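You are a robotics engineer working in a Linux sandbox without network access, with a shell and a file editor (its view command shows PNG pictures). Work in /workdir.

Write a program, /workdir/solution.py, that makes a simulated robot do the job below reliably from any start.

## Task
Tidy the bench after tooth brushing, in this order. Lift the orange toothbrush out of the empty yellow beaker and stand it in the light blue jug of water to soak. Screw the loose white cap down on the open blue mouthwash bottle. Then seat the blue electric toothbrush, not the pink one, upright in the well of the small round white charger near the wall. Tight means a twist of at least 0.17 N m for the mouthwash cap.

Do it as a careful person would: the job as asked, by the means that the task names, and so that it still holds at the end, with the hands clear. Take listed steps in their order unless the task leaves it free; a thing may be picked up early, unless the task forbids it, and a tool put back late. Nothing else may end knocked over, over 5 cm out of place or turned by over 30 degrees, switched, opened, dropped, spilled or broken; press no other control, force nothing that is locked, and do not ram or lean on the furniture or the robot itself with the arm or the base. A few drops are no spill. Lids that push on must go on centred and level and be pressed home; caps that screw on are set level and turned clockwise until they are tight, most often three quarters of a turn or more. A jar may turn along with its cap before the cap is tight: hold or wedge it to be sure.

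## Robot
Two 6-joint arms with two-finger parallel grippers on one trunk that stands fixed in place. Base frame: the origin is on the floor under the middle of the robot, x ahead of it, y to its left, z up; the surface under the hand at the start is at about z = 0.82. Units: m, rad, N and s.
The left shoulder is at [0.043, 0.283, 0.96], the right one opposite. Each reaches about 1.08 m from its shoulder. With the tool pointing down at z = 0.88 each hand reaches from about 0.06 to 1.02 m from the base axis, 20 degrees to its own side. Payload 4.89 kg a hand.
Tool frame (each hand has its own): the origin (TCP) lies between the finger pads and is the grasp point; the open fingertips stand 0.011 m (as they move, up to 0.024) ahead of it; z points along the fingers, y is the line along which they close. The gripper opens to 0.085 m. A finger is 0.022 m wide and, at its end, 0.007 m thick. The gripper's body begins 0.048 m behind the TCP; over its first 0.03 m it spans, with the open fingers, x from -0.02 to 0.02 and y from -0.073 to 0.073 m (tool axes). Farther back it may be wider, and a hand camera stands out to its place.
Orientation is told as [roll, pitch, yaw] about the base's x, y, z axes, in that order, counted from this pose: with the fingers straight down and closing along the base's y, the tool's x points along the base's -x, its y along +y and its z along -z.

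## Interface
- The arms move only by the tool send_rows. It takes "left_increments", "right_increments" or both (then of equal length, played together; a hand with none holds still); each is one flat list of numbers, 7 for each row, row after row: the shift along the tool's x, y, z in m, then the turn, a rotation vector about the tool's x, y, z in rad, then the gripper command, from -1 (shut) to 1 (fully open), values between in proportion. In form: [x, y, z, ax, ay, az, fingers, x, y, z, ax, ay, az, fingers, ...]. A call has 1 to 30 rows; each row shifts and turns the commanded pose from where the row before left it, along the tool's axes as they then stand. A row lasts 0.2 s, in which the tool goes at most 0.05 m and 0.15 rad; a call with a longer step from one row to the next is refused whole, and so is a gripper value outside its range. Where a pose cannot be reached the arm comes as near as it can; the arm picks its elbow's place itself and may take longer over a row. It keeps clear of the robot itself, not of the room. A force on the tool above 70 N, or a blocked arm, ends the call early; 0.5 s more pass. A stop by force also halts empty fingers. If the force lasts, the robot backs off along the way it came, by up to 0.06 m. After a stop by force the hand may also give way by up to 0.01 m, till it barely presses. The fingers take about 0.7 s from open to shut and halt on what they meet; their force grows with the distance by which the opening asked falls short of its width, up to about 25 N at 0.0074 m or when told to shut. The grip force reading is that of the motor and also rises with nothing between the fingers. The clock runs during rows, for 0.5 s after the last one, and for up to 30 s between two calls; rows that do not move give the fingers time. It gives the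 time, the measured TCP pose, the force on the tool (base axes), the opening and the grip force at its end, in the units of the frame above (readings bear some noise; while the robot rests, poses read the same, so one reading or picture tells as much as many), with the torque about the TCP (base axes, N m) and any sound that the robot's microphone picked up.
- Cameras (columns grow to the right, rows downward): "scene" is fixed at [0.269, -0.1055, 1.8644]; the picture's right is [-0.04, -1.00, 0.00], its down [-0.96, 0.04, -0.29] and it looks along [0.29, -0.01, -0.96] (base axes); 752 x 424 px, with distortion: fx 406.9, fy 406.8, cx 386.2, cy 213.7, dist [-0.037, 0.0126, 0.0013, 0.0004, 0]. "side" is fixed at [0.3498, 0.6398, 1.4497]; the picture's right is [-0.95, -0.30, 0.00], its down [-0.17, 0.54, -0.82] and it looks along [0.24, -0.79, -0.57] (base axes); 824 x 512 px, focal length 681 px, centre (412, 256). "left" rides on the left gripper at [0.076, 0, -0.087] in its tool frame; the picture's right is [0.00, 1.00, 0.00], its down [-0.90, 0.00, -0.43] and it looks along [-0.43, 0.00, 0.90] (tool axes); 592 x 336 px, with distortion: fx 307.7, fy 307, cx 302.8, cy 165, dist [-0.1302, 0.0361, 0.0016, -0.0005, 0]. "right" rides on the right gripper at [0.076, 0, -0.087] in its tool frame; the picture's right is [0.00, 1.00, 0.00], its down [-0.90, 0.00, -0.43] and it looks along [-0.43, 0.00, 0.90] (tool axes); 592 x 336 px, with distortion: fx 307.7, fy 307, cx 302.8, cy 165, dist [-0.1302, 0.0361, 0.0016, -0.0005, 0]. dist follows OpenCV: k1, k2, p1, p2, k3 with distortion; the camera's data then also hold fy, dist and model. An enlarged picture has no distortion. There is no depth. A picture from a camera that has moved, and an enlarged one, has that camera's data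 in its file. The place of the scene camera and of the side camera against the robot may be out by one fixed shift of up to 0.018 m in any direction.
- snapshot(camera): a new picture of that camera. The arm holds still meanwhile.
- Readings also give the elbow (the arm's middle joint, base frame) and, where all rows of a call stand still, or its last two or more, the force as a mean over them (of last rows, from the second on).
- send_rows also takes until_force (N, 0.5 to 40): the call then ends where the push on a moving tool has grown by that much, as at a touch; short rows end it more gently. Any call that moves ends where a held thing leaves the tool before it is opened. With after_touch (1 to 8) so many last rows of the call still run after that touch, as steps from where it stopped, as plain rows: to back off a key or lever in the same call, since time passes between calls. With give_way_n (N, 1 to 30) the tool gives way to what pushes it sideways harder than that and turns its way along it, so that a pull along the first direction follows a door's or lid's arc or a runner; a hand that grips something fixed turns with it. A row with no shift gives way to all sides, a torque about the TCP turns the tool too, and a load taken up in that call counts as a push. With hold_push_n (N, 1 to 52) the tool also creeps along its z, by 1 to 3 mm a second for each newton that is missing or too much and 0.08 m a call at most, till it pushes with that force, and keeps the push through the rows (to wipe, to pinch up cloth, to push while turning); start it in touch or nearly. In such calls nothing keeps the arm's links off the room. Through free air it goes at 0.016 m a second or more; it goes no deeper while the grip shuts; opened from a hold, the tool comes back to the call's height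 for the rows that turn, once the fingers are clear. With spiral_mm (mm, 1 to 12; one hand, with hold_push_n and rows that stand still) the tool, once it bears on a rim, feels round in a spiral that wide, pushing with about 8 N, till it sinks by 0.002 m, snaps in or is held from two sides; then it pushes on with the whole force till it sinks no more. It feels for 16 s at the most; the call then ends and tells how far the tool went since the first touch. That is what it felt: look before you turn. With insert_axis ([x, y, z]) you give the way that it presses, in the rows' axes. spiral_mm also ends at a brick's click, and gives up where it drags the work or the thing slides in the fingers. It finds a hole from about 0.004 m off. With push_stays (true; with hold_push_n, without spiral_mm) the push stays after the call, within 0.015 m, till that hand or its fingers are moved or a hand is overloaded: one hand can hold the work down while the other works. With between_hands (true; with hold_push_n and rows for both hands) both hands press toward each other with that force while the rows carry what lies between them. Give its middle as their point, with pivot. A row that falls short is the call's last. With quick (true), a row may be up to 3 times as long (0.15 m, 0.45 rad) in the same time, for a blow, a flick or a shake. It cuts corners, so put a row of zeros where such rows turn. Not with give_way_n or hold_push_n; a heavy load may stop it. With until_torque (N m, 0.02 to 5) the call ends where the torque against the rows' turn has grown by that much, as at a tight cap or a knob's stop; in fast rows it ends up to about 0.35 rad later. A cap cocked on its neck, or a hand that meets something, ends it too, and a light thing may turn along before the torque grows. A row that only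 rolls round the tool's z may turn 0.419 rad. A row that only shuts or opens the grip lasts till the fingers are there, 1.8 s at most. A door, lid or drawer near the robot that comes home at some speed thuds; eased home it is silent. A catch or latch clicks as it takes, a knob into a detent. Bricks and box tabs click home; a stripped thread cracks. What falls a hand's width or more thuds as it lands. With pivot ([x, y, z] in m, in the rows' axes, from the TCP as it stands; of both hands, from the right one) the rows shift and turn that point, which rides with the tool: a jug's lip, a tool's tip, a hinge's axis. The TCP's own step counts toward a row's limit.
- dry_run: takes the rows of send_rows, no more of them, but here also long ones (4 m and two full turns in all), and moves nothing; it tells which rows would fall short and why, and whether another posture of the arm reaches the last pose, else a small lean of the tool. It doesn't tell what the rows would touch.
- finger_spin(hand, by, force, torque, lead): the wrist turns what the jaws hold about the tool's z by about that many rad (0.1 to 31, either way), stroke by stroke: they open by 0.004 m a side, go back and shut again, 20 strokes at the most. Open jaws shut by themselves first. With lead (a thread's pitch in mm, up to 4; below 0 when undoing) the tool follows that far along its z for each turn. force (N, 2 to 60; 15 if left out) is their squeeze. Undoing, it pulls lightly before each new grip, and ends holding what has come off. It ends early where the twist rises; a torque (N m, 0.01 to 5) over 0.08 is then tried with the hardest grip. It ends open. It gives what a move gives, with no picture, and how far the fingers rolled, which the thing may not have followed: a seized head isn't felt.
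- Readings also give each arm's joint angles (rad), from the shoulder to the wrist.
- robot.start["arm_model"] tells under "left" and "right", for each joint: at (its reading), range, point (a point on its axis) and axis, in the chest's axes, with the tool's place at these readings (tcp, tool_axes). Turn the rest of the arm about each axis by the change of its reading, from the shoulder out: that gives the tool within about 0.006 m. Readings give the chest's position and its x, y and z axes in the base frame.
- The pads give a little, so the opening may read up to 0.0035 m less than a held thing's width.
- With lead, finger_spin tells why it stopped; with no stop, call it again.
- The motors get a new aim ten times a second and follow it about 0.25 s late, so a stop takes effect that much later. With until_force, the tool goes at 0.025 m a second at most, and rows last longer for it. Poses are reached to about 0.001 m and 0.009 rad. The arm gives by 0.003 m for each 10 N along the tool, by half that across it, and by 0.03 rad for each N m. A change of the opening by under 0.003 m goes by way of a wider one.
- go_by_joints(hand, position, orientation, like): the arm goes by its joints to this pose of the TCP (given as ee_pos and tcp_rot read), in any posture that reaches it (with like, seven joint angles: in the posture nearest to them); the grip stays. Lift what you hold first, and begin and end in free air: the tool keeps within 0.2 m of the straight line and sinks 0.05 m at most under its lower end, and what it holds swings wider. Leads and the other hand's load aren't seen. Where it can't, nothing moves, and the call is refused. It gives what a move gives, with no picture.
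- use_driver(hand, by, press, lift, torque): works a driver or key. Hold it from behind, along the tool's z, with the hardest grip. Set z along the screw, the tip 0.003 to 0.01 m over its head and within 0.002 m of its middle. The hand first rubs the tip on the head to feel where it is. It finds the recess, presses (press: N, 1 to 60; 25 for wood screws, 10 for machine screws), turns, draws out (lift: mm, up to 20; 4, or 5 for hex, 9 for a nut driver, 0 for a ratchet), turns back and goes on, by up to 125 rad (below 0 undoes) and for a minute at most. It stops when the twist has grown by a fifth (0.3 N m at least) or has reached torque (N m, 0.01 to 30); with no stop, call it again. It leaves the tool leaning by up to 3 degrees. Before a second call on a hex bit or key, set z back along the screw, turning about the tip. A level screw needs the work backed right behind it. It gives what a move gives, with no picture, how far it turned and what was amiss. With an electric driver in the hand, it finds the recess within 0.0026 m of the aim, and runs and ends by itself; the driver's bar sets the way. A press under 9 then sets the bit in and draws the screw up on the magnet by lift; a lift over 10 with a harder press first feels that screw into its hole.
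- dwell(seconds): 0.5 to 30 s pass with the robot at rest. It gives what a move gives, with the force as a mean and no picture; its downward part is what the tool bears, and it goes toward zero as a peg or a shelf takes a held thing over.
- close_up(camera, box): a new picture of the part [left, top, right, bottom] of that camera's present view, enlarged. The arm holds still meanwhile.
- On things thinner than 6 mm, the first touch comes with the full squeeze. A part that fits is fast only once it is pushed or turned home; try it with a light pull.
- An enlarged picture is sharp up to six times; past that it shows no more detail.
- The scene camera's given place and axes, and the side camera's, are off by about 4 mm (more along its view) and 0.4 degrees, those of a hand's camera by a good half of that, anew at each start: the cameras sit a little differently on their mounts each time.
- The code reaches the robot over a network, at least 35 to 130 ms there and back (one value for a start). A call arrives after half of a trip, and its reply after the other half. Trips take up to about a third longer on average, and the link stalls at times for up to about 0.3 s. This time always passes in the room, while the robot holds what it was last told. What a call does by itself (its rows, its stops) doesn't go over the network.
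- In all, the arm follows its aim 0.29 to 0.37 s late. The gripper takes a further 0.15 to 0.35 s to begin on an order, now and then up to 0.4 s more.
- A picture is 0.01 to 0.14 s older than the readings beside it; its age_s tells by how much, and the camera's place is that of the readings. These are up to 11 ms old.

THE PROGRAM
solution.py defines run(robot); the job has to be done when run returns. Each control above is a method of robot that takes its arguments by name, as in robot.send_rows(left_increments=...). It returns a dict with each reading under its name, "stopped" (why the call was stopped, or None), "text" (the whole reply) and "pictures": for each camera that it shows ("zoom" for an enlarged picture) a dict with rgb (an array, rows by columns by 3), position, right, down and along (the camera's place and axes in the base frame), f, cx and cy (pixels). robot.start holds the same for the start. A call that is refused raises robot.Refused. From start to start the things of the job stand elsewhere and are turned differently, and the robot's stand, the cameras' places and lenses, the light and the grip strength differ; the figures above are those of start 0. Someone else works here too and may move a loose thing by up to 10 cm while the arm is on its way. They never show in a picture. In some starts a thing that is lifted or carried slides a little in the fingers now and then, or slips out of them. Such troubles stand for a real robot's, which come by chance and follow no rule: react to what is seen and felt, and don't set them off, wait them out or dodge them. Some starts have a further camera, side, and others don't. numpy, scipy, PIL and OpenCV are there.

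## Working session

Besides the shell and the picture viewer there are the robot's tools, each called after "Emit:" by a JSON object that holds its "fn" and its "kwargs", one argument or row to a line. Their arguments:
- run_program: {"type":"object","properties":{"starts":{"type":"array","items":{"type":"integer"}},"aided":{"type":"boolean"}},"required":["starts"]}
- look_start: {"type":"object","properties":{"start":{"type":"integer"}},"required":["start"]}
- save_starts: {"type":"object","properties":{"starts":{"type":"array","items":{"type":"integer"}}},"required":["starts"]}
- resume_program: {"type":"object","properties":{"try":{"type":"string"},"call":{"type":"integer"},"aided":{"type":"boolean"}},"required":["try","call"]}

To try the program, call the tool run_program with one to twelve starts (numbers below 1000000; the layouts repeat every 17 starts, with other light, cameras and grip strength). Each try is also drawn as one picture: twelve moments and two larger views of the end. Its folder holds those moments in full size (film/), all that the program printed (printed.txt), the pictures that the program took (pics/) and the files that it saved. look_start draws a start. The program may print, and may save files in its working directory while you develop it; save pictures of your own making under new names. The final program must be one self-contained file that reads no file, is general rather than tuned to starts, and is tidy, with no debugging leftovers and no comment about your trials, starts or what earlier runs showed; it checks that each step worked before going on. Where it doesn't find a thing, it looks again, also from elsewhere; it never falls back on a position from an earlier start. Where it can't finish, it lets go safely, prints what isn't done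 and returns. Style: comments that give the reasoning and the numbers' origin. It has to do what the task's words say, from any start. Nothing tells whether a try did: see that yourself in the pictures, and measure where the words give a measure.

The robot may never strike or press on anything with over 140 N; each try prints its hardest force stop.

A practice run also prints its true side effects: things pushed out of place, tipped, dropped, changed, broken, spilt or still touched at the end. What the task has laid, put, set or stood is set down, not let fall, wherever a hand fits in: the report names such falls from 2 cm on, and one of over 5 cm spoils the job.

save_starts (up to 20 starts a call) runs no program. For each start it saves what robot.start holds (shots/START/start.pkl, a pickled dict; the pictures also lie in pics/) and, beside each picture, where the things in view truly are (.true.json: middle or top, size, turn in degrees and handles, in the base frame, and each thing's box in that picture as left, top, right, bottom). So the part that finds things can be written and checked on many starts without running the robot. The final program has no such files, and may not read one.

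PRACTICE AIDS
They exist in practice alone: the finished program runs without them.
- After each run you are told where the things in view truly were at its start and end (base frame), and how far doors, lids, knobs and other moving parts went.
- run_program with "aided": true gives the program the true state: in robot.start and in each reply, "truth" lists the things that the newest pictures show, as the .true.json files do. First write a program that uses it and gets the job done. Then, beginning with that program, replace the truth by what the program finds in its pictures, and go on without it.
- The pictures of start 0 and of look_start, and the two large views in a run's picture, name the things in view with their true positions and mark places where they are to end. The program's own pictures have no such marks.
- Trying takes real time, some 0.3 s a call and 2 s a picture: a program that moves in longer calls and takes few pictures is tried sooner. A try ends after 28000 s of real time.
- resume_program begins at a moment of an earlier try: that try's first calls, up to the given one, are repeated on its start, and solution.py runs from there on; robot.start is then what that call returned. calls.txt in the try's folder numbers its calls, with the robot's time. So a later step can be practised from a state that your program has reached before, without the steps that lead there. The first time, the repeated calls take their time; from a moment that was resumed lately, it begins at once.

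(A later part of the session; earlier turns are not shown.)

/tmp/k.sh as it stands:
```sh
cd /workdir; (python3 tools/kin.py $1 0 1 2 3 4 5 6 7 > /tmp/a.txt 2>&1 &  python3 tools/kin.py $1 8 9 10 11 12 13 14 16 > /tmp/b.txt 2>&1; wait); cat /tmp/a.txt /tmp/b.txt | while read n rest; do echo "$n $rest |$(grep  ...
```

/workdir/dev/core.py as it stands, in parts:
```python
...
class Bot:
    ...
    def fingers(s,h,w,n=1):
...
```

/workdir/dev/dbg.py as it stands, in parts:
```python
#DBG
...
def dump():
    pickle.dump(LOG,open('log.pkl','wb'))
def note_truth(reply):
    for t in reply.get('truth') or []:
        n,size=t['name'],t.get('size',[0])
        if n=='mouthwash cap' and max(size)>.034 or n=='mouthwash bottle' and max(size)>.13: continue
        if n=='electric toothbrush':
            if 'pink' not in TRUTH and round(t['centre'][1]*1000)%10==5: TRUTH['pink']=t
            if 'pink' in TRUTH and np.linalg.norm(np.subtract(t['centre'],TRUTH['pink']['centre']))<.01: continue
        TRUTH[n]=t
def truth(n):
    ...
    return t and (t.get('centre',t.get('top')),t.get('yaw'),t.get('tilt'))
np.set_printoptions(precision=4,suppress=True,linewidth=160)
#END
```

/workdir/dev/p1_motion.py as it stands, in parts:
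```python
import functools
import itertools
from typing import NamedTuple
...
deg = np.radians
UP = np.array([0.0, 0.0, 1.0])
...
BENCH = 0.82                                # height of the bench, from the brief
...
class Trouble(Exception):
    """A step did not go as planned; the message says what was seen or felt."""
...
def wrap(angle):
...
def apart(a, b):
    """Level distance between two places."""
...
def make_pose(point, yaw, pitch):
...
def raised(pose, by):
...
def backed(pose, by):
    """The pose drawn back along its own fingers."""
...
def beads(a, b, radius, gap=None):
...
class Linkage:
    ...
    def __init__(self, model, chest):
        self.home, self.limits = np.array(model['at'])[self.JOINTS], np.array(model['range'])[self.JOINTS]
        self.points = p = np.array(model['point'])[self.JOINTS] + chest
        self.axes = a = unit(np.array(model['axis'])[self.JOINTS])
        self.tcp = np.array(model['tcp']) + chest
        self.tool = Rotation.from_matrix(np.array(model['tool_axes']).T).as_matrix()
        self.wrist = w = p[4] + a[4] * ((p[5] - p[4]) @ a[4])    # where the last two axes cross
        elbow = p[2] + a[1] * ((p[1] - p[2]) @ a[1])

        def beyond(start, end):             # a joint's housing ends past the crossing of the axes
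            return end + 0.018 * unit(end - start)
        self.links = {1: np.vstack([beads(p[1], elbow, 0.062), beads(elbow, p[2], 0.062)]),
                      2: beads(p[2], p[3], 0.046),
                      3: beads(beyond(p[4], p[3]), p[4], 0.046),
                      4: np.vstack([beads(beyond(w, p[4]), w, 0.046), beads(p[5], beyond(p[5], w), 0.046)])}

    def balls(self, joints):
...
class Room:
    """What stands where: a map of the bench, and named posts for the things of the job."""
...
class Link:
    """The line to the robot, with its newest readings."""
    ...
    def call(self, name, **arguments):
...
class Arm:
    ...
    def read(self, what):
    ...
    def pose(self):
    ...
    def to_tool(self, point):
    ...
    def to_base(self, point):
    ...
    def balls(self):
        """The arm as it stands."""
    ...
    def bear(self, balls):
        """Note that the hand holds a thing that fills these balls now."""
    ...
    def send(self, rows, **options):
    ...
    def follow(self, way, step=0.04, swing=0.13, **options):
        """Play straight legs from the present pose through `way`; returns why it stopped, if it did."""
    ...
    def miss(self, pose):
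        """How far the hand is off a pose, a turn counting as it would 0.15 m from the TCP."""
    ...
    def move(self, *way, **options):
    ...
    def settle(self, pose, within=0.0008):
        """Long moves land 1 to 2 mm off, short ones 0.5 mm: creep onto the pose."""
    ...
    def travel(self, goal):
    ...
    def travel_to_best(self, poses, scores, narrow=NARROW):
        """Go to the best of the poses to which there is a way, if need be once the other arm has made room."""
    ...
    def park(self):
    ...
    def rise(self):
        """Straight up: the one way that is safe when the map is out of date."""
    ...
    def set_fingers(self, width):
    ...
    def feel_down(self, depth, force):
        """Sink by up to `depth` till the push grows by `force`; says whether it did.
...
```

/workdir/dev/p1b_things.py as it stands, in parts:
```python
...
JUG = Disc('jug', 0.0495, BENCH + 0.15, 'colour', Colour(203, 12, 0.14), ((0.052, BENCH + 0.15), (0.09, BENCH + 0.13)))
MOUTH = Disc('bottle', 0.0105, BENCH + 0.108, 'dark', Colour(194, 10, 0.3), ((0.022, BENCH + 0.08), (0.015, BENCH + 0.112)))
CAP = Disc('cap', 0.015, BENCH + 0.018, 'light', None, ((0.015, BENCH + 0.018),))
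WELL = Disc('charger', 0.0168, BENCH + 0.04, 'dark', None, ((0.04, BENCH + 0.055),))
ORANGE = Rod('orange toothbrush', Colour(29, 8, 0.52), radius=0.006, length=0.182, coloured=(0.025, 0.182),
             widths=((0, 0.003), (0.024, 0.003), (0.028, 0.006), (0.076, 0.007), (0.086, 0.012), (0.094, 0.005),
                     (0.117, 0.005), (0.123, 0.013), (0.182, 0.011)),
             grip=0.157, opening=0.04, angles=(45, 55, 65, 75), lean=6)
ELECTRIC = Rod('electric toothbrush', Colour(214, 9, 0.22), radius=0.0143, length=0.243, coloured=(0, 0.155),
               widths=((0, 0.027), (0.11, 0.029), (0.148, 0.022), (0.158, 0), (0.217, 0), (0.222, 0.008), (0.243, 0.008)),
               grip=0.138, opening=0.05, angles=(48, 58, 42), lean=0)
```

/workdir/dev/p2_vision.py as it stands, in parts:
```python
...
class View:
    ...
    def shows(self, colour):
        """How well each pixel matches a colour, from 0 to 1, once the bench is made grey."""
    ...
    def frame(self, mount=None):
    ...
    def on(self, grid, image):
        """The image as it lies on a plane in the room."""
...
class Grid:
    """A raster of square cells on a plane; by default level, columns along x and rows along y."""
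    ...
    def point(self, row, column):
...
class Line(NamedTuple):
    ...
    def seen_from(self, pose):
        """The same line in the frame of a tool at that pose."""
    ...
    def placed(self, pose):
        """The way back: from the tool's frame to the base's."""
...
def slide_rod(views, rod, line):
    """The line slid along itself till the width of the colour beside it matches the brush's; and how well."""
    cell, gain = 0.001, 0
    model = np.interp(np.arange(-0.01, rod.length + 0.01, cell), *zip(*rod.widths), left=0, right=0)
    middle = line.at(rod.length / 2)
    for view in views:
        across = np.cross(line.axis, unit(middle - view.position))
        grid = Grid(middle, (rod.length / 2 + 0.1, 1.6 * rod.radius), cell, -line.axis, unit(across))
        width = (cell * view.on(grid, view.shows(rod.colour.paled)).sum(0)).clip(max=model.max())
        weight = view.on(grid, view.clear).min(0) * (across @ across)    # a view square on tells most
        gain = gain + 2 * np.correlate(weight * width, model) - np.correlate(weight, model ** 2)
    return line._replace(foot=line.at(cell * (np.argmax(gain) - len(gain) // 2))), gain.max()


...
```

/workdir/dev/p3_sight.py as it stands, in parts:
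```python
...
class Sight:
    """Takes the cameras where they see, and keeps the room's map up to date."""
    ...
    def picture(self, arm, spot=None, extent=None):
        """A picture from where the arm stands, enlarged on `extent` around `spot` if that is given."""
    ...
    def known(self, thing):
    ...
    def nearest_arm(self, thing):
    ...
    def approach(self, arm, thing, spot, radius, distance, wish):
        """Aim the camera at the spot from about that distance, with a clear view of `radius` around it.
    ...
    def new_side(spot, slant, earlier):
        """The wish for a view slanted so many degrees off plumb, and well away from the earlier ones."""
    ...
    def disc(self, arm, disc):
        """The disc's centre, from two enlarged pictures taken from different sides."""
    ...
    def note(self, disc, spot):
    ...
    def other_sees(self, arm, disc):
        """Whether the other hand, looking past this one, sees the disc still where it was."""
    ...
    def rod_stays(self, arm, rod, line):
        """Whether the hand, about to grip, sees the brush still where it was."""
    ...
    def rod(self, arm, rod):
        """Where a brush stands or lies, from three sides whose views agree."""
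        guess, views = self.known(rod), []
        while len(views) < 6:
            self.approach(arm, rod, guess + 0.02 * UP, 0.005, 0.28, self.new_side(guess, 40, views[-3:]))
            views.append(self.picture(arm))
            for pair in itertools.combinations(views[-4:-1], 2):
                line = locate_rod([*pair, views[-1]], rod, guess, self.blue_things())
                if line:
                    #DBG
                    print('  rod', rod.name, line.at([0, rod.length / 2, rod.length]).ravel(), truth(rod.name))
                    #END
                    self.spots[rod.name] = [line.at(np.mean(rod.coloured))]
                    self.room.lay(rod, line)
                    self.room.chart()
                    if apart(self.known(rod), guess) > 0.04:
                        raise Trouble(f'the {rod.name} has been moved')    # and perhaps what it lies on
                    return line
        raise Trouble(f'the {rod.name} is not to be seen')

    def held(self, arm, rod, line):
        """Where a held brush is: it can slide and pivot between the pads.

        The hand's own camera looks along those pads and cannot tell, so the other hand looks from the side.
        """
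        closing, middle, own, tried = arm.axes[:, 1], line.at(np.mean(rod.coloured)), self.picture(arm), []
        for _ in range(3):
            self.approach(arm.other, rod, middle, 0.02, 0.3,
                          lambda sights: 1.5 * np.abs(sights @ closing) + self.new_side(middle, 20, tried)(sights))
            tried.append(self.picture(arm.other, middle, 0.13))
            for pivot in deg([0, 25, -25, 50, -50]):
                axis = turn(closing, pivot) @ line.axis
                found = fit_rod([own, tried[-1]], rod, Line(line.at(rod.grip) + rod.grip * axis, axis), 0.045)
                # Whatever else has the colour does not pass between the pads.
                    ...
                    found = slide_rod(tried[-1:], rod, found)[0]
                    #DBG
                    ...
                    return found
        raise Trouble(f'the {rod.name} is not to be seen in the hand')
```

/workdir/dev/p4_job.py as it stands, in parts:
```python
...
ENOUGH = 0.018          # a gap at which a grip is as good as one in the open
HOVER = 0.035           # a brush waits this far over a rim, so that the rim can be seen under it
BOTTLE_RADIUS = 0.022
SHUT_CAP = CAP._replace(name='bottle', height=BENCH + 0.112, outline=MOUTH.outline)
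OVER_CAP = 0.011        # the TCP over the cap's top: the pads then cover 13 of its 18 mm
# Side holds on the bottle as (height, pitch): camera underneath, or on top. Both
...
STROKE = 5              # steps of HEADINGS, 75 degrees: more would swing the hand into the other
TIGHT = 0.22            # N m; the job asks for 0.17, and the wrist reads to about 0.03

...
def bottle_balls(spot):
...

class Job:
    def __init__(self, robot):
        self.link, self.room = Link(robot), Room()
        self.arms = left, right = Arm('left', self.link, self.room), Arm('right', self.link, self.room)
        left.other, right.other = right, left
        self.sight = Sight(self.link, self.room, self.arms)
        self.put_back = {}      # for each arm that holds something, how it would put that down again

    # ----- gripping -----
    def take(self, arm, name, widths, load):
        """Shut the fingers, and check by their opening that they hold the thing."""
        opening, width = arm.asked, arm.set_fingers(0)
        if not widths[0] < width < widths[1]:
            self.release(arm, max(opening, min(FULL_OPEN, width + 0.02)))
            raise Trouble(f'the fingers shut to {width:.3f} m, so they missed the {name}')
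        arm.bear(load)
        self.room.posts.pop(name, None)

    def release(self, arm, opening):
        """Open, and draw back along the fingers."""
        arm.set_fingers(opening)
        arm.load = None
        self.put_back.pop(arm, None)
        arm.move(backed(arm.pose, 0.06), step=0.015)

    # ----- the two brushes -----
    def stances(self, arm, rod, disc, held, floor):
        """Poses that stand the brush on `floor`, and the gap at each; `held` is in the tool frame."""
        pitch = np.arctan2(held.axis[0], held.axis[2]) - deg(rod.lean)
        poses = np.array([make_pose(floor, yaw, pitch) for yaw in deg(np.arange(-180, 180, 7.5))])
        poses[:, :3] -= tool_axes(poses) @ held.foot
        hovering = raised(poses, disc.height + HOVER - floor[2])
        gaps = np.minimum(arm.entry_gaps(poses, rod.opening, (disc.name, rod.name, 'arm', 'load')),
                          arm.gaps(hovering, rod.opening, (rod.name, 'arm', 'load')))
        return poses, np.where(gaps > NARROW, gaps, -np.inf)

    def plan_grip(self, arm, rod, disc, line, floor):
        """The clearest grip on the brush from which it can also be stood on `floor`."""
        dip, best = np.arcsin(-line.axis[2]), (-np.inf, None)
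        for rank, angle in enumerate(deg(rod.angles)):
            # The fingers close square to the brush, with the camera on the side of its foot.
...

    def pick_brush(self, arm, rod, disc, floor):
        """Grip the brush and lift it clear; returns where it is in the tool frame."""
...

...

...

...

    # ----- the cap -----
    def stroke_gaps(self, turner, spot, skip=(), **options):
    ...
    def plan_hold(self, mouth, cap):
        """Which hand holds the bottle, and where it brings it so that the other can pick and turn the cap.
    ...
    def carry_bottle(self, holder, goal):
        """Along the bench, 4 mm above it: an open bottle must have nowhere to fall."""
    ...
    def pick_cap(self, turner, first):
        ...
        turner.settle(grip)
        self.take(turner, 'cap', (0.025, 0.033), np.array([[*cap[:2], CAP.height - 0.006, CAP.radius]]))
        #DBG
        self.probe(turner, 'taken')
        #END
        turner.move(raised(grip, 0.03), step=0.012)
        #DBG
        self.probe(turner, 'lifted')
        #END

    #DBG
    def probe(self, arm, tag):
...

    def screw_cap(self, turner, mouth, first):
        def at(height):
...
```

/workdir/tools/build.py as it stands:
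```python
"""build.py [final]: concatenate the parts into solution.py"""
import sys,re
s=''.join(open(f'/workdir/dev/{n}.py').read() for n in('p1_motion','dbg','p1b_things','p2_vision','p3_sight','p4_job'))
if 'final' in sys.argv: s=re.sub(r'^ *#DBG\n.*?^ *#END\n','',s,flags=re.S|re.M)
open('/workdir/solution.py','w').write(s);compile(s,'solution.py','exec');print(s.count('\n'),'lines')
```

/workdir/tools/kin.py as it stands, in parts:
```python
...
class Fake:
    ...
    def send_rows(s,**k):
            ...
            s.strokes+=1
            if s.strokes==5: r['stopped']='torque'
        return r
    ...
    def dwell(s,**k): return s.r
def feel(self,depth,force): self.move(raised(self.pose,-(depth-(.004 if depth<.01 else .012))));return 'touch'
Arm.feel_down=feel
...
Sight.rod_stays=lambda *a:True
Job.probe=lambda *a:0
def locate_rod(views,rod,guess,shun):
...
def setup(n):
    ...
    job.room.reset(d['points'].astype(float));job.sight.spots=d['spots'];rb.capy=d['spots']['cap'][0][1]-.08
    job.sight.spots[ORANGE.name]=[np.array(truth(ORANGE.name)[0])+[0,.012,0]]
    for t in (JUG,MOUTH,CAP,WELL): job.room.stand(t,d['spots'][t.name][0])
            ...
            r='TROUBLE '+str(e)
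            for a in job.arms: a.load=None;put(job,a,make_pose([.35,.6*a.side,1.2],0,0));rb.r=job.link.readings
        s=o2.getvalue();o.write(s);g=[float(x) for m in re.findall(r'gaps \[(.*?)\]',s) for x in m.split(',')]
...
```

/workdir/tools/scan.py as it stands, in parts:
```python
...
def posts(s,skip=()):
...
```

```bash
cd /workdir && python3 - <<'EOF'
import re
def sub(f,a,b,n=1):
    s=open(f).read(); assert s.count(a)>=1,(f,a); assert n==0 or s.count(a)==n,(f,a,s.count(a)); open(f,'w').write(s.replace(a,b))
p1,p2,p3,p4=[f'dev/{n}.py' for n in('p1_motion','p2_vision','p3_sight','p4_job')]
sub(p1,"""        self.links = {1: np.vstack([beads(p[1], elbow, 0.062), beads(elbow, p[2], 0.062)]),
                      2: beads(p[2], p[3], 0.046),
""","""        # Upper arm and forearm are drawn as wide as the berth that the robot itself gives them.
        self.links = {1: np.vstack([beads(p[1], elbow, 0.1, 0.04), beads(elbow, p[2], 0.1, 0.04)]),
                      2: beads(p[2], p[3], 0.055),
""")
sub(p2,'''    cell, gain = 0.001, 0
    model = np.interp(np.arange(-0.01, rod.length + 0.01, cell), *zip(*rod.widths), left=0, right=0)
    middle = line.at(rod.length / 2)
    for view in views:
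''','''    cell, gain = 0.001, 0
    stations, middle = np.arange(-0.02, rod.length + 0.02, cell), line.at(rod.length / 2)
    widths = np.interp(stations, *zip(*rod.widths), left=0, right=0)
    for view in views:
        # Seen aslant, each cross-section is an ellipse that spills over the stations beside it.
        sights = line.at(stations) - view.position
        slant = np.abs(sights @ line.axis) / np.linalg.norm(np.cross(sights, line.axis), axis=1) + 1e-6
        model = np.sqrt((widths ** 2 - (2 * (stations[:, None] - stations) / slant) ** 2).clip(0)).max(1)
''')
sub(p3,'''                    if apart(self.known(rod), guess) > 0.04:
                        raise Trouble(f'the {rod.name} has been moved')    # and perhaps what it lies on
''','')
sub(p3,'''    def held(self, arm, rod, line):
        """Where a held brush is: it can slide and pivot between the pads.
''','''    def rim_shows(self, arm, disc, rod):
        """Whether the brush's colour shows inside the disc's rim, seen from above."""
        rim = self.known(disc)
        self.approach(arm, disc, rim, disc.radius, 0.3, self.new_side(rim, 4, []))
        view, grid = self.picture(arm, rim, disc.radius + 0.02), Grid(rim, disc.radius, 0.001)
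        inside = np.linalg.norm(grid.point(*np.indices(grid.size)) - rim, axis=2) < disc.radius
        area = np.sum(view.on(grid, view.shows(rod.colour.paled))[inside]) * grid.cell ** 2
        #DBG
        print('  in rim', round(area * 1e6), truth(rod.name))
        #END
        return area > np.pi * rod.radius ** 2 / 2       # even end on, it shows twice as much

    def rod_at_hand(self, arm, rod, line):
        """Where a brush is that should be on `line`, at the hand: it can slide and pivot between the pads.
''')
sub(p3,"is not to be seen in the hand","is not to be seen at the hand")
s=open(p4).read()
a=s.index('class Job:'); b=s.index('    # ----- the two brushes')
s=s[:a]+'''class Job:
    def __init__(self, robot):
        self.link, self.room = Link(robot), Room()
        self.arms = left, right = Arm('left', self.link, self.room), Arm('right', self.link, self.room)
        left.other, right.other = right, left
        self.sight = Sight(self.link, self.room, self.arms)
        self.holds = {}         # for each hand that holds something: the opening it came with, and its way back
        self.capped = False

    def survey(self):
        self.sight.survey([JUG, *([SHUT_CAP] if self.capped else [MOUTH, CAP]), WELL, ORANGE, ELECTRIC])

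    # ----- gripping -----
    def take(self, arm, name, widths, load, put_back):
        """Shut the fingers, and check by their opening that they hold the thing."""
        self.holds[arm] = arm.asked, functools.partial(put_back, arm, arm.pose)
        width = arm.set_fingers(0)
        if not widths[0] < width < widths[1]:
            self.release(arm)
            raise Trouble(f'the fingers shut to {width:.3f} m, so they missed the {name}')
        arm.bear(load)
        self.room.posts.pop(name, None)
        #DBG
        WATCH[arm] = [name, None]
        #END

    def release(self, arm):
        """Open, and draw back along the fingers."""
        #DBG
        WATCH.pop(arm, None)
        #END
        arm.set_fingers(self.holds.pop(arm)[0])
        arm.load = None
        arm.move(backed(arm.pose, 0.06), step=0.015)

    @staticmethod
    def set_down(arm, pose):
        """Lower what the hand holds where it was taken, by touch, as it may have slid."""
        if arm.miss(pose) > 0.002:
            arm.travel(raised(pose, 0.03))
            arm.feel_down(0.04, 2.5)

    def recover(self):
        """Put back what the hands still hold, the last taken first, and lift them clear."""
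        for arm in [*reversed(self.holds)]:
            if arm.width < 0.003:                       # it has slipped out
                arm.load = None
                del self.holds[arm]
            else:
                with reporting('Could not put it back'):
                    self.holds[arm][1]()
                with reporting('Could not draw back'):
                    self.release(arm)
            with reporting('Could not rise'):
                arm.rise()
        for arm in self.arms:
            with reporting('Could not rise'):
                arm.rise()

'''+s[b:]
a=s.index('    def pick_brush('); b=s.index('    # ----- the cap -----')
s=s[:a]+'''    def pick_brush(self, arm, rod, line, disc, floor):
        """Grip the brush and lift it clear; returns where it is in the tool frame."""
        grip = self.plan_grip(arm, rod, disc, line, floor)
        arm.asked = rod.opening
        arm.travel(backed(grip, 0.06))
        if not self.sight.rod_stays(arm, rod, line):
            raise Trouble(f'the {rod.name} has been moved')
        arm.move(grip, step=0.015)
        arm.settle(grip)
        self.take(arm, rod.name, (rod.radius, 2 * rod.radius + 0.004), line.balls(rod), self.set_down)
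        held = line.seen_from(arm.pose)
        arm.move(raised(grip, 0.06), step=0.012)
        return held

    def stand_brush(self, arm, rod, line, disc, depth):
        """Take a brush and stand it `depth` below the rim of the jug or the charger; returns where it is left."""
        floor = self.sight.known(disc) - depth * UP
        held = self.pick_brush(arm, rod, line, disc, floor)
        waiting, measured = arm.pose, False
        for _ in range(8):
            poses, gaps = self.stances(arm, rod, disc, held, floor)
            scores = gaps - 0.005 * np.abs(wrap(poses[:, 3] - arm.pose[3]))
            above, best = raised(poses, depth + HOVER), np.argmax(scores)
            # After a large correction the brush is measured once more before it goes down.
            if not (measured and gaps[best] > 0 and arm.miss(above[best]) < 0.008):
                arm.travel_to_best(above, scores)
            elif self.lower_brush(arm, poses[best], depth):
                line = held.placed(arm.pose)
                self.room.posts[rod.name] = [(*floor[:2], disc.radius + 0.02 * bool(rod.lean), floor[2] + rod.length)]
                self.release(arm)
                return line
            measured = self.sight.other_sees(arm, disc)
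            if measured:
                line = self.sight.rod_at_hand(arm, rod, held.placed(arm.pose))
                held = line.seen_from(arm.pose)
                arm.bear(line.balls(rod))
            else:
                arm.other.park()
                arm.travel(waiting)
                floor = self.sight.disc(arm.other, disc) - depth * UP
            arm.other.park()
        raise Trouble(f'the {rod.name} would not go into the {disc.name}')

    def lower_brush(self, arm, stance, depth):
        """Lower the brush till it stands; if it lands on anything but the floor, lift it again."""
        arm.settle(raised(stance, depth + HOVER - 0.02))
        stopped = arm.follow([raised(stance, min(depth + 0.01, 0.03))], step=0.005, until_force=3)
        stopped = stopped or arm.feel_down(arm.pose[2] - stance[2] + 0.018, 2.5)
        #DBG
        print('  short by', arm.pose[2] - stance[2], arm.read('ft_force'), arm.width)
        #END
        # Half the depth of the well tells its floor from its rim.
        if stopped and arm.pose[2] - stance[2] < WELL_DEPTH / 2:
            return True
        arm.move(raised(arm.pose, stance[2] + depth + HOVER - arm.pose[2]), step=0.012)
        return False

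    def soak_brush(self):
        arm = self.sight.nearest_arm(JUG)
        arm.other.park()
        self.sight.disc(arm, JUG)
        if not self.sight.rim_shows(arm, JUG, ORANGE):
            self.stand_brush(arm, ORANGE, self.sight.rod(arm, ORANGE), JUG, JUG_DEPTH)
            if not self.sight.rim_shows(arm, JUG, ORANGE):
                raise Trouble('the orange toothbrush does not show in the jug')

    def dock_brush(self):
        def seated(line):
            # The well leaves the handle 2.5 mm of play, and line and rim are each known to 1.5 mm.
            off = np.linalg.norm(np.cross(self.sight.known(WELL) - line.foot, line.axis))
            #DBG
            print('  seated', round(off * 1000, 1), np.degrees(np.arccos(-line.axis[2])).round(1), truth(ELECTRIC.name))
            #END
            return off < 0.0055 and -line.axis[2] > np.cos(deg(6))
        arm = self.sight.nearest_arm(WELL)
        arm.other.park()
        self.sight.disc(arm, WELL)
        line = self.sight.rod(arm, ELECTRIC)
        if not seated(line):
            line = self.stand_brush(arm, ELECTRIC, line, WELL, WELL_DEPTH)
            if not seated(self.sight.rod_at_hand(arm, ELECTRIC, line)):
                raise Trouble('the electric toothbrush does not stand upright in the well')

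'''+s[b:]
s=s.replace("""HOVER = 0.035           # a brush waits this far over a rim, so that the rim can be seen under it
""","""HOVER = 0.07            # a brush waits this far over a rim, so that its foot and the rim can be seen
JUG_DEPTH, WELL_DEPTH = 0.146, 0.026
""")
s=s.replace("""        self.take(turner, 'cap', (0.025, 0.033), np.array([[*cap[:2], CAP.height - 0.006, CAP.radius]]))
        #DBG
        self.probe(turner, 'taken')
        #END
        turner.move(raised(grip, 0.03), step=0.012)
        #DBG
        self.probe(turner, 'lifted')
        #END
""","""        self.take(turner, 'cap', CAP_WIDTHS, np.array([[*cap[:2], CAP.height - 0.006, CAP.radius]]), self.set_down)
        turner.move(raised(grip, 0.03), step=0.012)
""")
s=s.replace("OVER_CAP = 0.011 ","CAP_WIDTHS = 0.025, 0.033\nOVER_CAP = 0.011 ")
a=s.index('    def screw_cap(')
s=s[:a]+'''    def set_cap(self, turner, start):
        """Set the cap over the neck; `start` is the hand's pose on a cap that is screwed down."""
        on_rim = raised(start, MOUTH.height + CAP.height - BENCH - SHUT_CAP.height)
        turner.travel(raised(on_rim, 0.03))
        turner.move(raised(on_rim, 0.012))
        turner.settle(raised(on_rim, 0.012))
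        #DBG
        self.probe(turner, 'over')
        #END
        turner.feel_down(0.03, 2.5)
        touch = turner.pose[2]
        # The cap has under 1 mm of play on the neck, so it most often lands on the rim first.
        r = turner.send([np.zeros(6)] * 3, hold_push_n=8, spiral_mm=4)
        #DBG
        self.probe(turner, 'set'); print('  touch', touch - on_rim[2], 'sank', touch - turner.pose[2], turner.pose - start)
        #END
        # It sinks 11 mm from the rim to the thread.
        if turner.pose[2] > max(touch, on_rim[2]) - 0.006 or turner.width < CAP_WIDTHS[0]:
            turner.move(raised(turner.pose, 0.03), step=0.012)
            raise Trouble('the cap would not go over the neck')

    def tighten(self, turner, start):
        """Turn the cap clockwise, stroke by stroke, till it bears the twist that makes it tight."""
        opening, put_back = self.holds[turner]
        self.holds[turner] = opening, lambda: None      # from here on it is left on the neck
        start = make_pose([*turner.pose[:2], start[2]], *start[3:])
        for _ in range(12):                             # 2.5 turns; the thread has about one
            stopped = turner.send([[0, 0, 0, 0, 0, deg(7.5)]] * 2 * STROKE, hold_push_n=5, until_torque=TIGHT)['stopped']
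            if stopped:
                self.link.call('dwell', seconds=0.5)
            #DBG
            print('  stroke', np.degrees(wrap(start[3] - turner.pose[3])).round(), turner.pose[:3] - start[:3], turner.read('ft_force'), turner.read('torque')[2], turner.other.read('torque')[2])
            #END
            # What one wrist gives, the other takes.
            if stopped and abs(turner.read('torque')[2] - turner.other.read('torque')[2]) / 2 > PROOF:
                break
            # The hand creeps down as it pushes; each stroke begins no lower than on a shut cap.
            regrip = raised(start, max(turner.pose[2] - start[2], 0))
            turner.set_fingers(0.04)
            turner.move(regrip)
            turner.settle(regrip)
            if not CAP_WIDTHS[0] < turner.set_fingers(0) < CAP_WIDTHS[1]:
                raise Trouble('the cap is no longer on the neck')
        else:
            stopped = None
        # A cap that has only jammed on the neck comes off at a light pull; one in its thread does not.
        z = turner.pose[2]
        fast = turner.follow([raised(turner.pose, 0.008)], step=0.001, until_force=5)
        #DBG
        print('  pull', turner.pose[2] - z, turner.read('ft_force'), turner.read('torque')[2], truth('cap'))
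        #END
        if not fast:
            self.holds[turner] = opening, put_back
            turner.move(raised(turner.pose, 0.03), step=0.012)
            raise Trouble('the cap did not take the thread')
        if not stopped:
            raise Trouble('the cap does not get tight')

    def cap_bottle(self):
        if self.capped:
            return
        looker = self.sight.nearest_arm(MOUTH)
        looker.other.park()
        mouth = self.sight.disc(looker, MOUTH)
        #DBG
        t0 = time.process_time()
        #END
        holder, (home, work), first = self.plan_hold(mouth, self.sight.known(CAP))
        turner = holder.other
        #DBG
        print('  hold', holder.name, home[:3], np.degrees(home[3:]), work[:3], np.degrees(work[3:]), 'first', np.degrees(first), 'time', round(time.process_time() - t0, 1))
        #END
        turner.park()
        holder.asked = 0.07
        holder.travel(backed(home, 0.06))
        if not self.sight.other_sees(holder, MOUTH):
            raise Trouble('the bottle has been moved')
        turner.park()
        holder.move(home, step=0.012)
        self.take(holder, 'bottle', (0.039, 0.047), bottle_balls(mouth), self.carry_bottle)
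        neck = holder.to_tool(mouth)
        self.carry_bottle(holder, work)
        self.sight.note(MOUTH, holder.to_base(neck))
        start = make_pose([*self.sight.disc(turner, MOUTH)[:2], SHUT_CAP.height + OVER_CAP], first, 0)
        self.pick_cap(turner, first)
        self.set_cap(turner, start)
        self.tighten(turner, start)
        self.capped = True
        self.release(turner)
        self.carry_bottle(holder, home)
        self.sight.note(MOUTH, holder.to_base(neck))
        self.release(holder)


@contextlib.contextmanager
def reporting(what):
    """Print a trouble instead of passing it on."""
    try:
        yield
    except Trouble as trouble:
        print(f'{what}: {trouble}.')


def run(robot):
    #DBG
    import sys; stdout, sys.stdout = sys.stdout, open('dbg.txt', 'w', buffering=1)
    try:
        run_(robot)
    finally:
        dump(); sys.stdout = stdout
        print(''.join(l[:110].rstrip() + '\\n' for l in open('dbg.txt') if l[0] != ' ' or l.startswith('  SLID')))


def run_(robot):
    #END
    job, surveyed, undone = Job(robot), False, []
    for step, aim in ((job.soak_brush, 'standing the orange toothbrush in the jug'),
                      (job.cap_bottle, 'screwing the cap down on the mouthwash bottle'),
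                      (job.dock_brush, 'seating the electric toothbrush in its charger')):
        for _ in range(4):
            with reporting(f'Trouble in {aim}'):
                if not surveyed:
                    job.survey()
                surveyed = False
                step()
                surveyed = True
                #DBG
                print('DONE', step.__name__, job.link.readings['t'], round(time.process_time()))
                #END
                break
            # Something may have been moved or dropped, so the next attempt begins with a new survey.
            #DBG
            for a in job.arms: job.sight.picture(a)
            #END
            job.recover()
        else:
            undone.append(aim)
    for arm in job.arms:
        with reporting('Could not park'):
            arm.park()
    print('Not done: ' + '; '.join(undone) + '.' if undone else 'The bench is tidy.')
'''
s=s.replace("TIGHT = 0.22            # N m; the job asks for 0.17, and the wrist reads to about 0.03","""PROOF = 0.2             # N m; the job asks for 0.17, and the wrists read to about 0.03
TIGHT = 0.23            # the twist at which a stroke ends, since it eases a little at rest""")
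open(p4,'w').write(s)
sub(p1,"import functools\n","import contextlib\nimport functools\n")
sub(p1,"        note_truth(reply)\n","        note_truth(reply); watch(self)\n")
s=open('dev/dbg.py').read()
s=s.replace("np.set_printoptions","""WATCH={}
def watch(link):
    for arm,w in WATCH.items():
        t=truth(w[0])
        if t and arm.asked==0 and link.readings.get('truth') is not None:
            p=arm.to_tool(t[0])
            if w[1] is None: w[1]=p
            if np.linalg.norm(p-w[1])>.003:
                print('  SLID',w[0],((p-w[1])*1000).round(1),'t',link.readings['t'],'w',arm.width,t); w[1]=p
np.set_printoptions""")
open('dev/dbg.py','w').write(s)
EOF
python3 tools/build.py; grep -n "if not seated(line)" -B6 dev/p4_job.py | head
```

```text
1723 lines
202-            #END
203-            return off < 0.0055 and -line.axis[2] > np.cos(deg(6))
204-        arm = self.sight.nearest_arm(WELL)
205-        arm.other.park()
206-        self.sight.disc(arm, WELL)
207-        line = self.sight.rod(arm, ELECTRIC)
208:        if not seated(line):
```

```bash
cd /workdir && python3 - <<'EOF'
def sub(f,a,b,n=1):
    s=open(f).read(); assert s.count(a)>=1,(f,a); assert n==0 or s.count(a)==n,(f,a,s.count(a)); open(f,'w').write(s.replace(a,b))
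sub('dev/p4_job.py',"""                    self.release(arm)
            with reporting('Could not rise'):
                arm.rise()
""","""                    self.release(arm)
""")
k='tools/kin.py'
sub(k,"if s.strokes==5: r['stopped']='torque'","if s.strokes==5: r['stopped']='torque';r[a+'_torque']=[0,0,.5]\n        if k.get('until_force')==5: r['stopped']='force'\n        if 'spiral_mm' in k: r[a+'_ee_pos']=p-[0,0,.011]")
sub(k,"(.004 if depth<.01 else .012)","(.004 if depth<.01 else .018)")
sub(k,"Job.probe=","_seen=[]\nSight.rim_shows=lambda self,arm,disc,rod:(self.approach(arm,disc,self.known(disc),disc.radius,.3,self.new_side(self.known(disc),4,[])),rod.name in self.room.posts)[1]\nJob.probe=")
sub(k,"    job.sight.spots[ORANGE.name]=","    WATCH.clear();job.sight.spots[ORANGE.name]=")
sub(k,"for a in job.arms: a.load=None;","job.holds={};WATCH.clear()\n            for a in job.arms: a.load=None;")
EOF
python3 tools/build.py; time bash /tmp/k.sh | cut -c1-260
```

```text
1721 lines
0 soak ok 9s min 0.013 noroute 0 | cap_ ok 46s min 0.019 noroute 0 | dock ok 7s min 0.021 noroute 0 t 231.4 calls 94 | left [0.   0.05] [-15.  58. -45.  58.] bound 0.010 strokes 0.012 picks 0.021 gap 0.007 time 41.1  [-98.  48.] 0.034 stand 0.029  [-98.  58.] 
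1 soak ok 6s min 0.013 noroute 0 | cap_ ok 5s min 0.023 noroute 0 | dock ok 8s min 0.025 noroute 0 t 223.7 calls 87 | left [0. 0.] [ 75. -70.  75. -70.] bound 0.018 strokes 0.021 picks 0.021 gap 0.018 time 0.2  [-98.  48.] 0.035 stand 0.031  [-98.  58.] 0.036 
2 soak ok 7s min 0.013 noroute 0 | cap_ ok 7s min 0.023 noroute 0 | dock ok 7s min 0.022 noroute 0 t 234.6 calls 94 | left [-0.075 -0.075] [120. -70. 120. -70.] bound 0.018 strokes 0.021 picks 0.021 gap 0.018 time 2.0  [-105.   48.] 0.034 stand 0.029  [-105.  
3 soak ok 7s min 0.013 noroute 0 | cap_ ok 4s min 0.023 noroute 0 | dock ok 7s min 0.026 noroute 0 t 232.1 calls 87 | left [0. 0.] [ 60. -70.  60. -70.] bound 0.018 strokes 0.021 picks 0.021 gap 0.018 time 0.2  [-98.  48.] 0.037 stand 0.024  [-98.  58.] 0.037 
4 soak ok 8s min 0.013 noroute 0 | cap_ ok 12s min 0.023 noroute 0 | dock ok 8s min 0.012 noroute 0 t 250.2 calls 98 | left [-0.025 -0.05 ] [120. -70. 120. -70.] bound 0.018 strokes 0.021 picks 0.021 gap 0.018 time 6.6  [-105.   48.] 0.031 stand 0.032  [-98.  
dev:1480: RuntimeWarning: invalid value encountered in arccos |  
5 soak ok 9s min 0.013 noroute 0 | cap_ ok 23s min 0.023 noroute 0 | dock ok 8s min 0.013 noroute 0 t 248.2 calls 96 | left [-0.1 -0.1] [120. -70. 120. -70.] bound 0.018 strokes 0.021 picks 0.021 gap 0.018 time 17.4  [-98.  48.] 0.034 stand 0.024  [-98.  58.] 
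6 soak ok 7s min 0.013 noroute 0 | cap_ ok 7s min 0.022 noroute 0 | dock ok 7s min 0.009 noroute 0 t 242.5 calls 97 | left [ 0.   -0.05] [120. -70. 120. -70.] bound 0.018 strokes 0.021 picks 0.021 gap 0.018 time 1.5  [-105.   48.] 0.028 stand -inf  [-105.   58
7 soak ok 8s min 0.013 noroute 0 | cap_ ok 5s min 0.014 noroute 0 | dock ok 5s min 0.009 noroute 0 t 244.4 calls 98 | left [-0.025  0.   ] [120. -70. 120. -70.] bound 0.018 strokes 0.018 picks 0.021 gap 0.018 time 0.5  [-98.  48.] 0.032 stand 0.005  [-98.  58.
dev:1480: RuntimeWarning: invalid value encountered in arccos |  
8 soak ok 9s min 0.013 noroute 0 | cap_ ok 7s min 0.023 noroute 0 | dock ok 7s min 0.026 noroute 0 t 236.5 calls 89 | left [0. 0.] [ 90. -70.  90. -70.] bound 0.018 strokes 0.021 picks 0.017 gap 0.017 time 0.9  [-98.  48.] 0.029 stand 0.027  [-98.  58.] 0.03 s
9 soak ok 8s min 0.013 noroute 0 | cap_ ok 5s min 0.023 noroute 0 | dock ok 8s min 0.012 noroute 0 t 224.1 calls 87 | left [0. 0.] [105. -70. 105. -70.] bound 0.018 strokes 0.021 picks 0.021 gap 0.018 time 0.4  [-98.  48.] 0.035 stand 0.015  [-98.  58.] 0.036 
10 soak ok 8s min 0.013 noroute 0 | cap_ ok 9s min 0.018 noroute 0 | dock ok 8s min 0.017 noroute 0 t 224.4 calls 86 | right [0. 0.] [60. 58. 60. 58.] bound 0.018 strokes 0.016 picks 0.021 gap 0.016 time 3.0  [-98.  48.] 0.033 stand 0.031  [-98.  58.] 0.033 st
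11 soak ok 7s min 0.013 noroute 0 | cap_ ok 6s min 0.019 noroute 0 | dock ok 6s min 0.012 noroute 0 t 230.0 calls 94 | left [-0.1  0. ] [105. -70. 105. -70.] bound 0.018 strokes 0.021 picks 0.021 gap 0.018 time 1.3  [-98.  48.] 0.032 stand 0.024  [-98.  58.] 0
12 soak ok 6s min 0.013 noroute 0 | cap_ ok 9s min 0.014 noroute 0 | dock ok 7s min 0.025 noroute 0 t 246.6 calls 96 | left [ 0.075 -0.075] [ 60. -70.  60. -70.] bound 0.018 strokes 0.018 picks 0.021 gap 0.018 time 3.6  [-98.  48.] 0.033 stand 0.029  [-98.  58
13 soak ok 7s min 0.013 noroute 0 | cap_ ok 8s min 0.021 noroute 0 | dock ok 8s min 0.016 noroute 0 t 230.9 calls 87 | left [0. 0.] [-0. 58. -0. 58.] bound 0.016 strokes 0.016 picks 0.016 gap 0.016 time 3.4  [-98.  48.] 0.033 stand 0.031  [-98.  58.] 0.033 sta
14 soak ok 7s min 0.013 noroute 0 | cap_ ok 9s min 0.017 noroute 0 | dock ok 9s min 0.012 noroute 0 t 242.1 calls 95 | left [ 0.   -0.05] [ 45. -70.  45. -70.] bound 0.018 strokes 0.020 picks 0.021 gap 0.018 time 2.0  [-98.  48.] 0.034 stand 0.019  [-98.  58.]
16 soak ok 8s min 0.013 noroute 0 | cap_ ok 9s min 0.014 noroute 0 | dock ok 8s min 0.015 noroute 0 t 239.8 calls 96 | left [ 0.   -0.05] [120. -70. 120. -70.] bound 0.018 strokes 0.018 picks 0.021 gap 0.018 time 4.6  [-105.   48.] 0.033 stand 0.034  [-105.   grep: out/kindev:1480:.txt: No such file or directory
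grep: out/kindev:1480:.txt: No such file or directory
grep: out/kindev:1480:.txt: No such file or directory
grep: out/kindev:1480:.txt: No such file or directory
grep: out/kindev:1480:.txt: No such file or directory
grep: out/kindev:1480:.txt: No such file or directory

real	4m8.499s
user	6m47.127s
sys	0m33.258s
```

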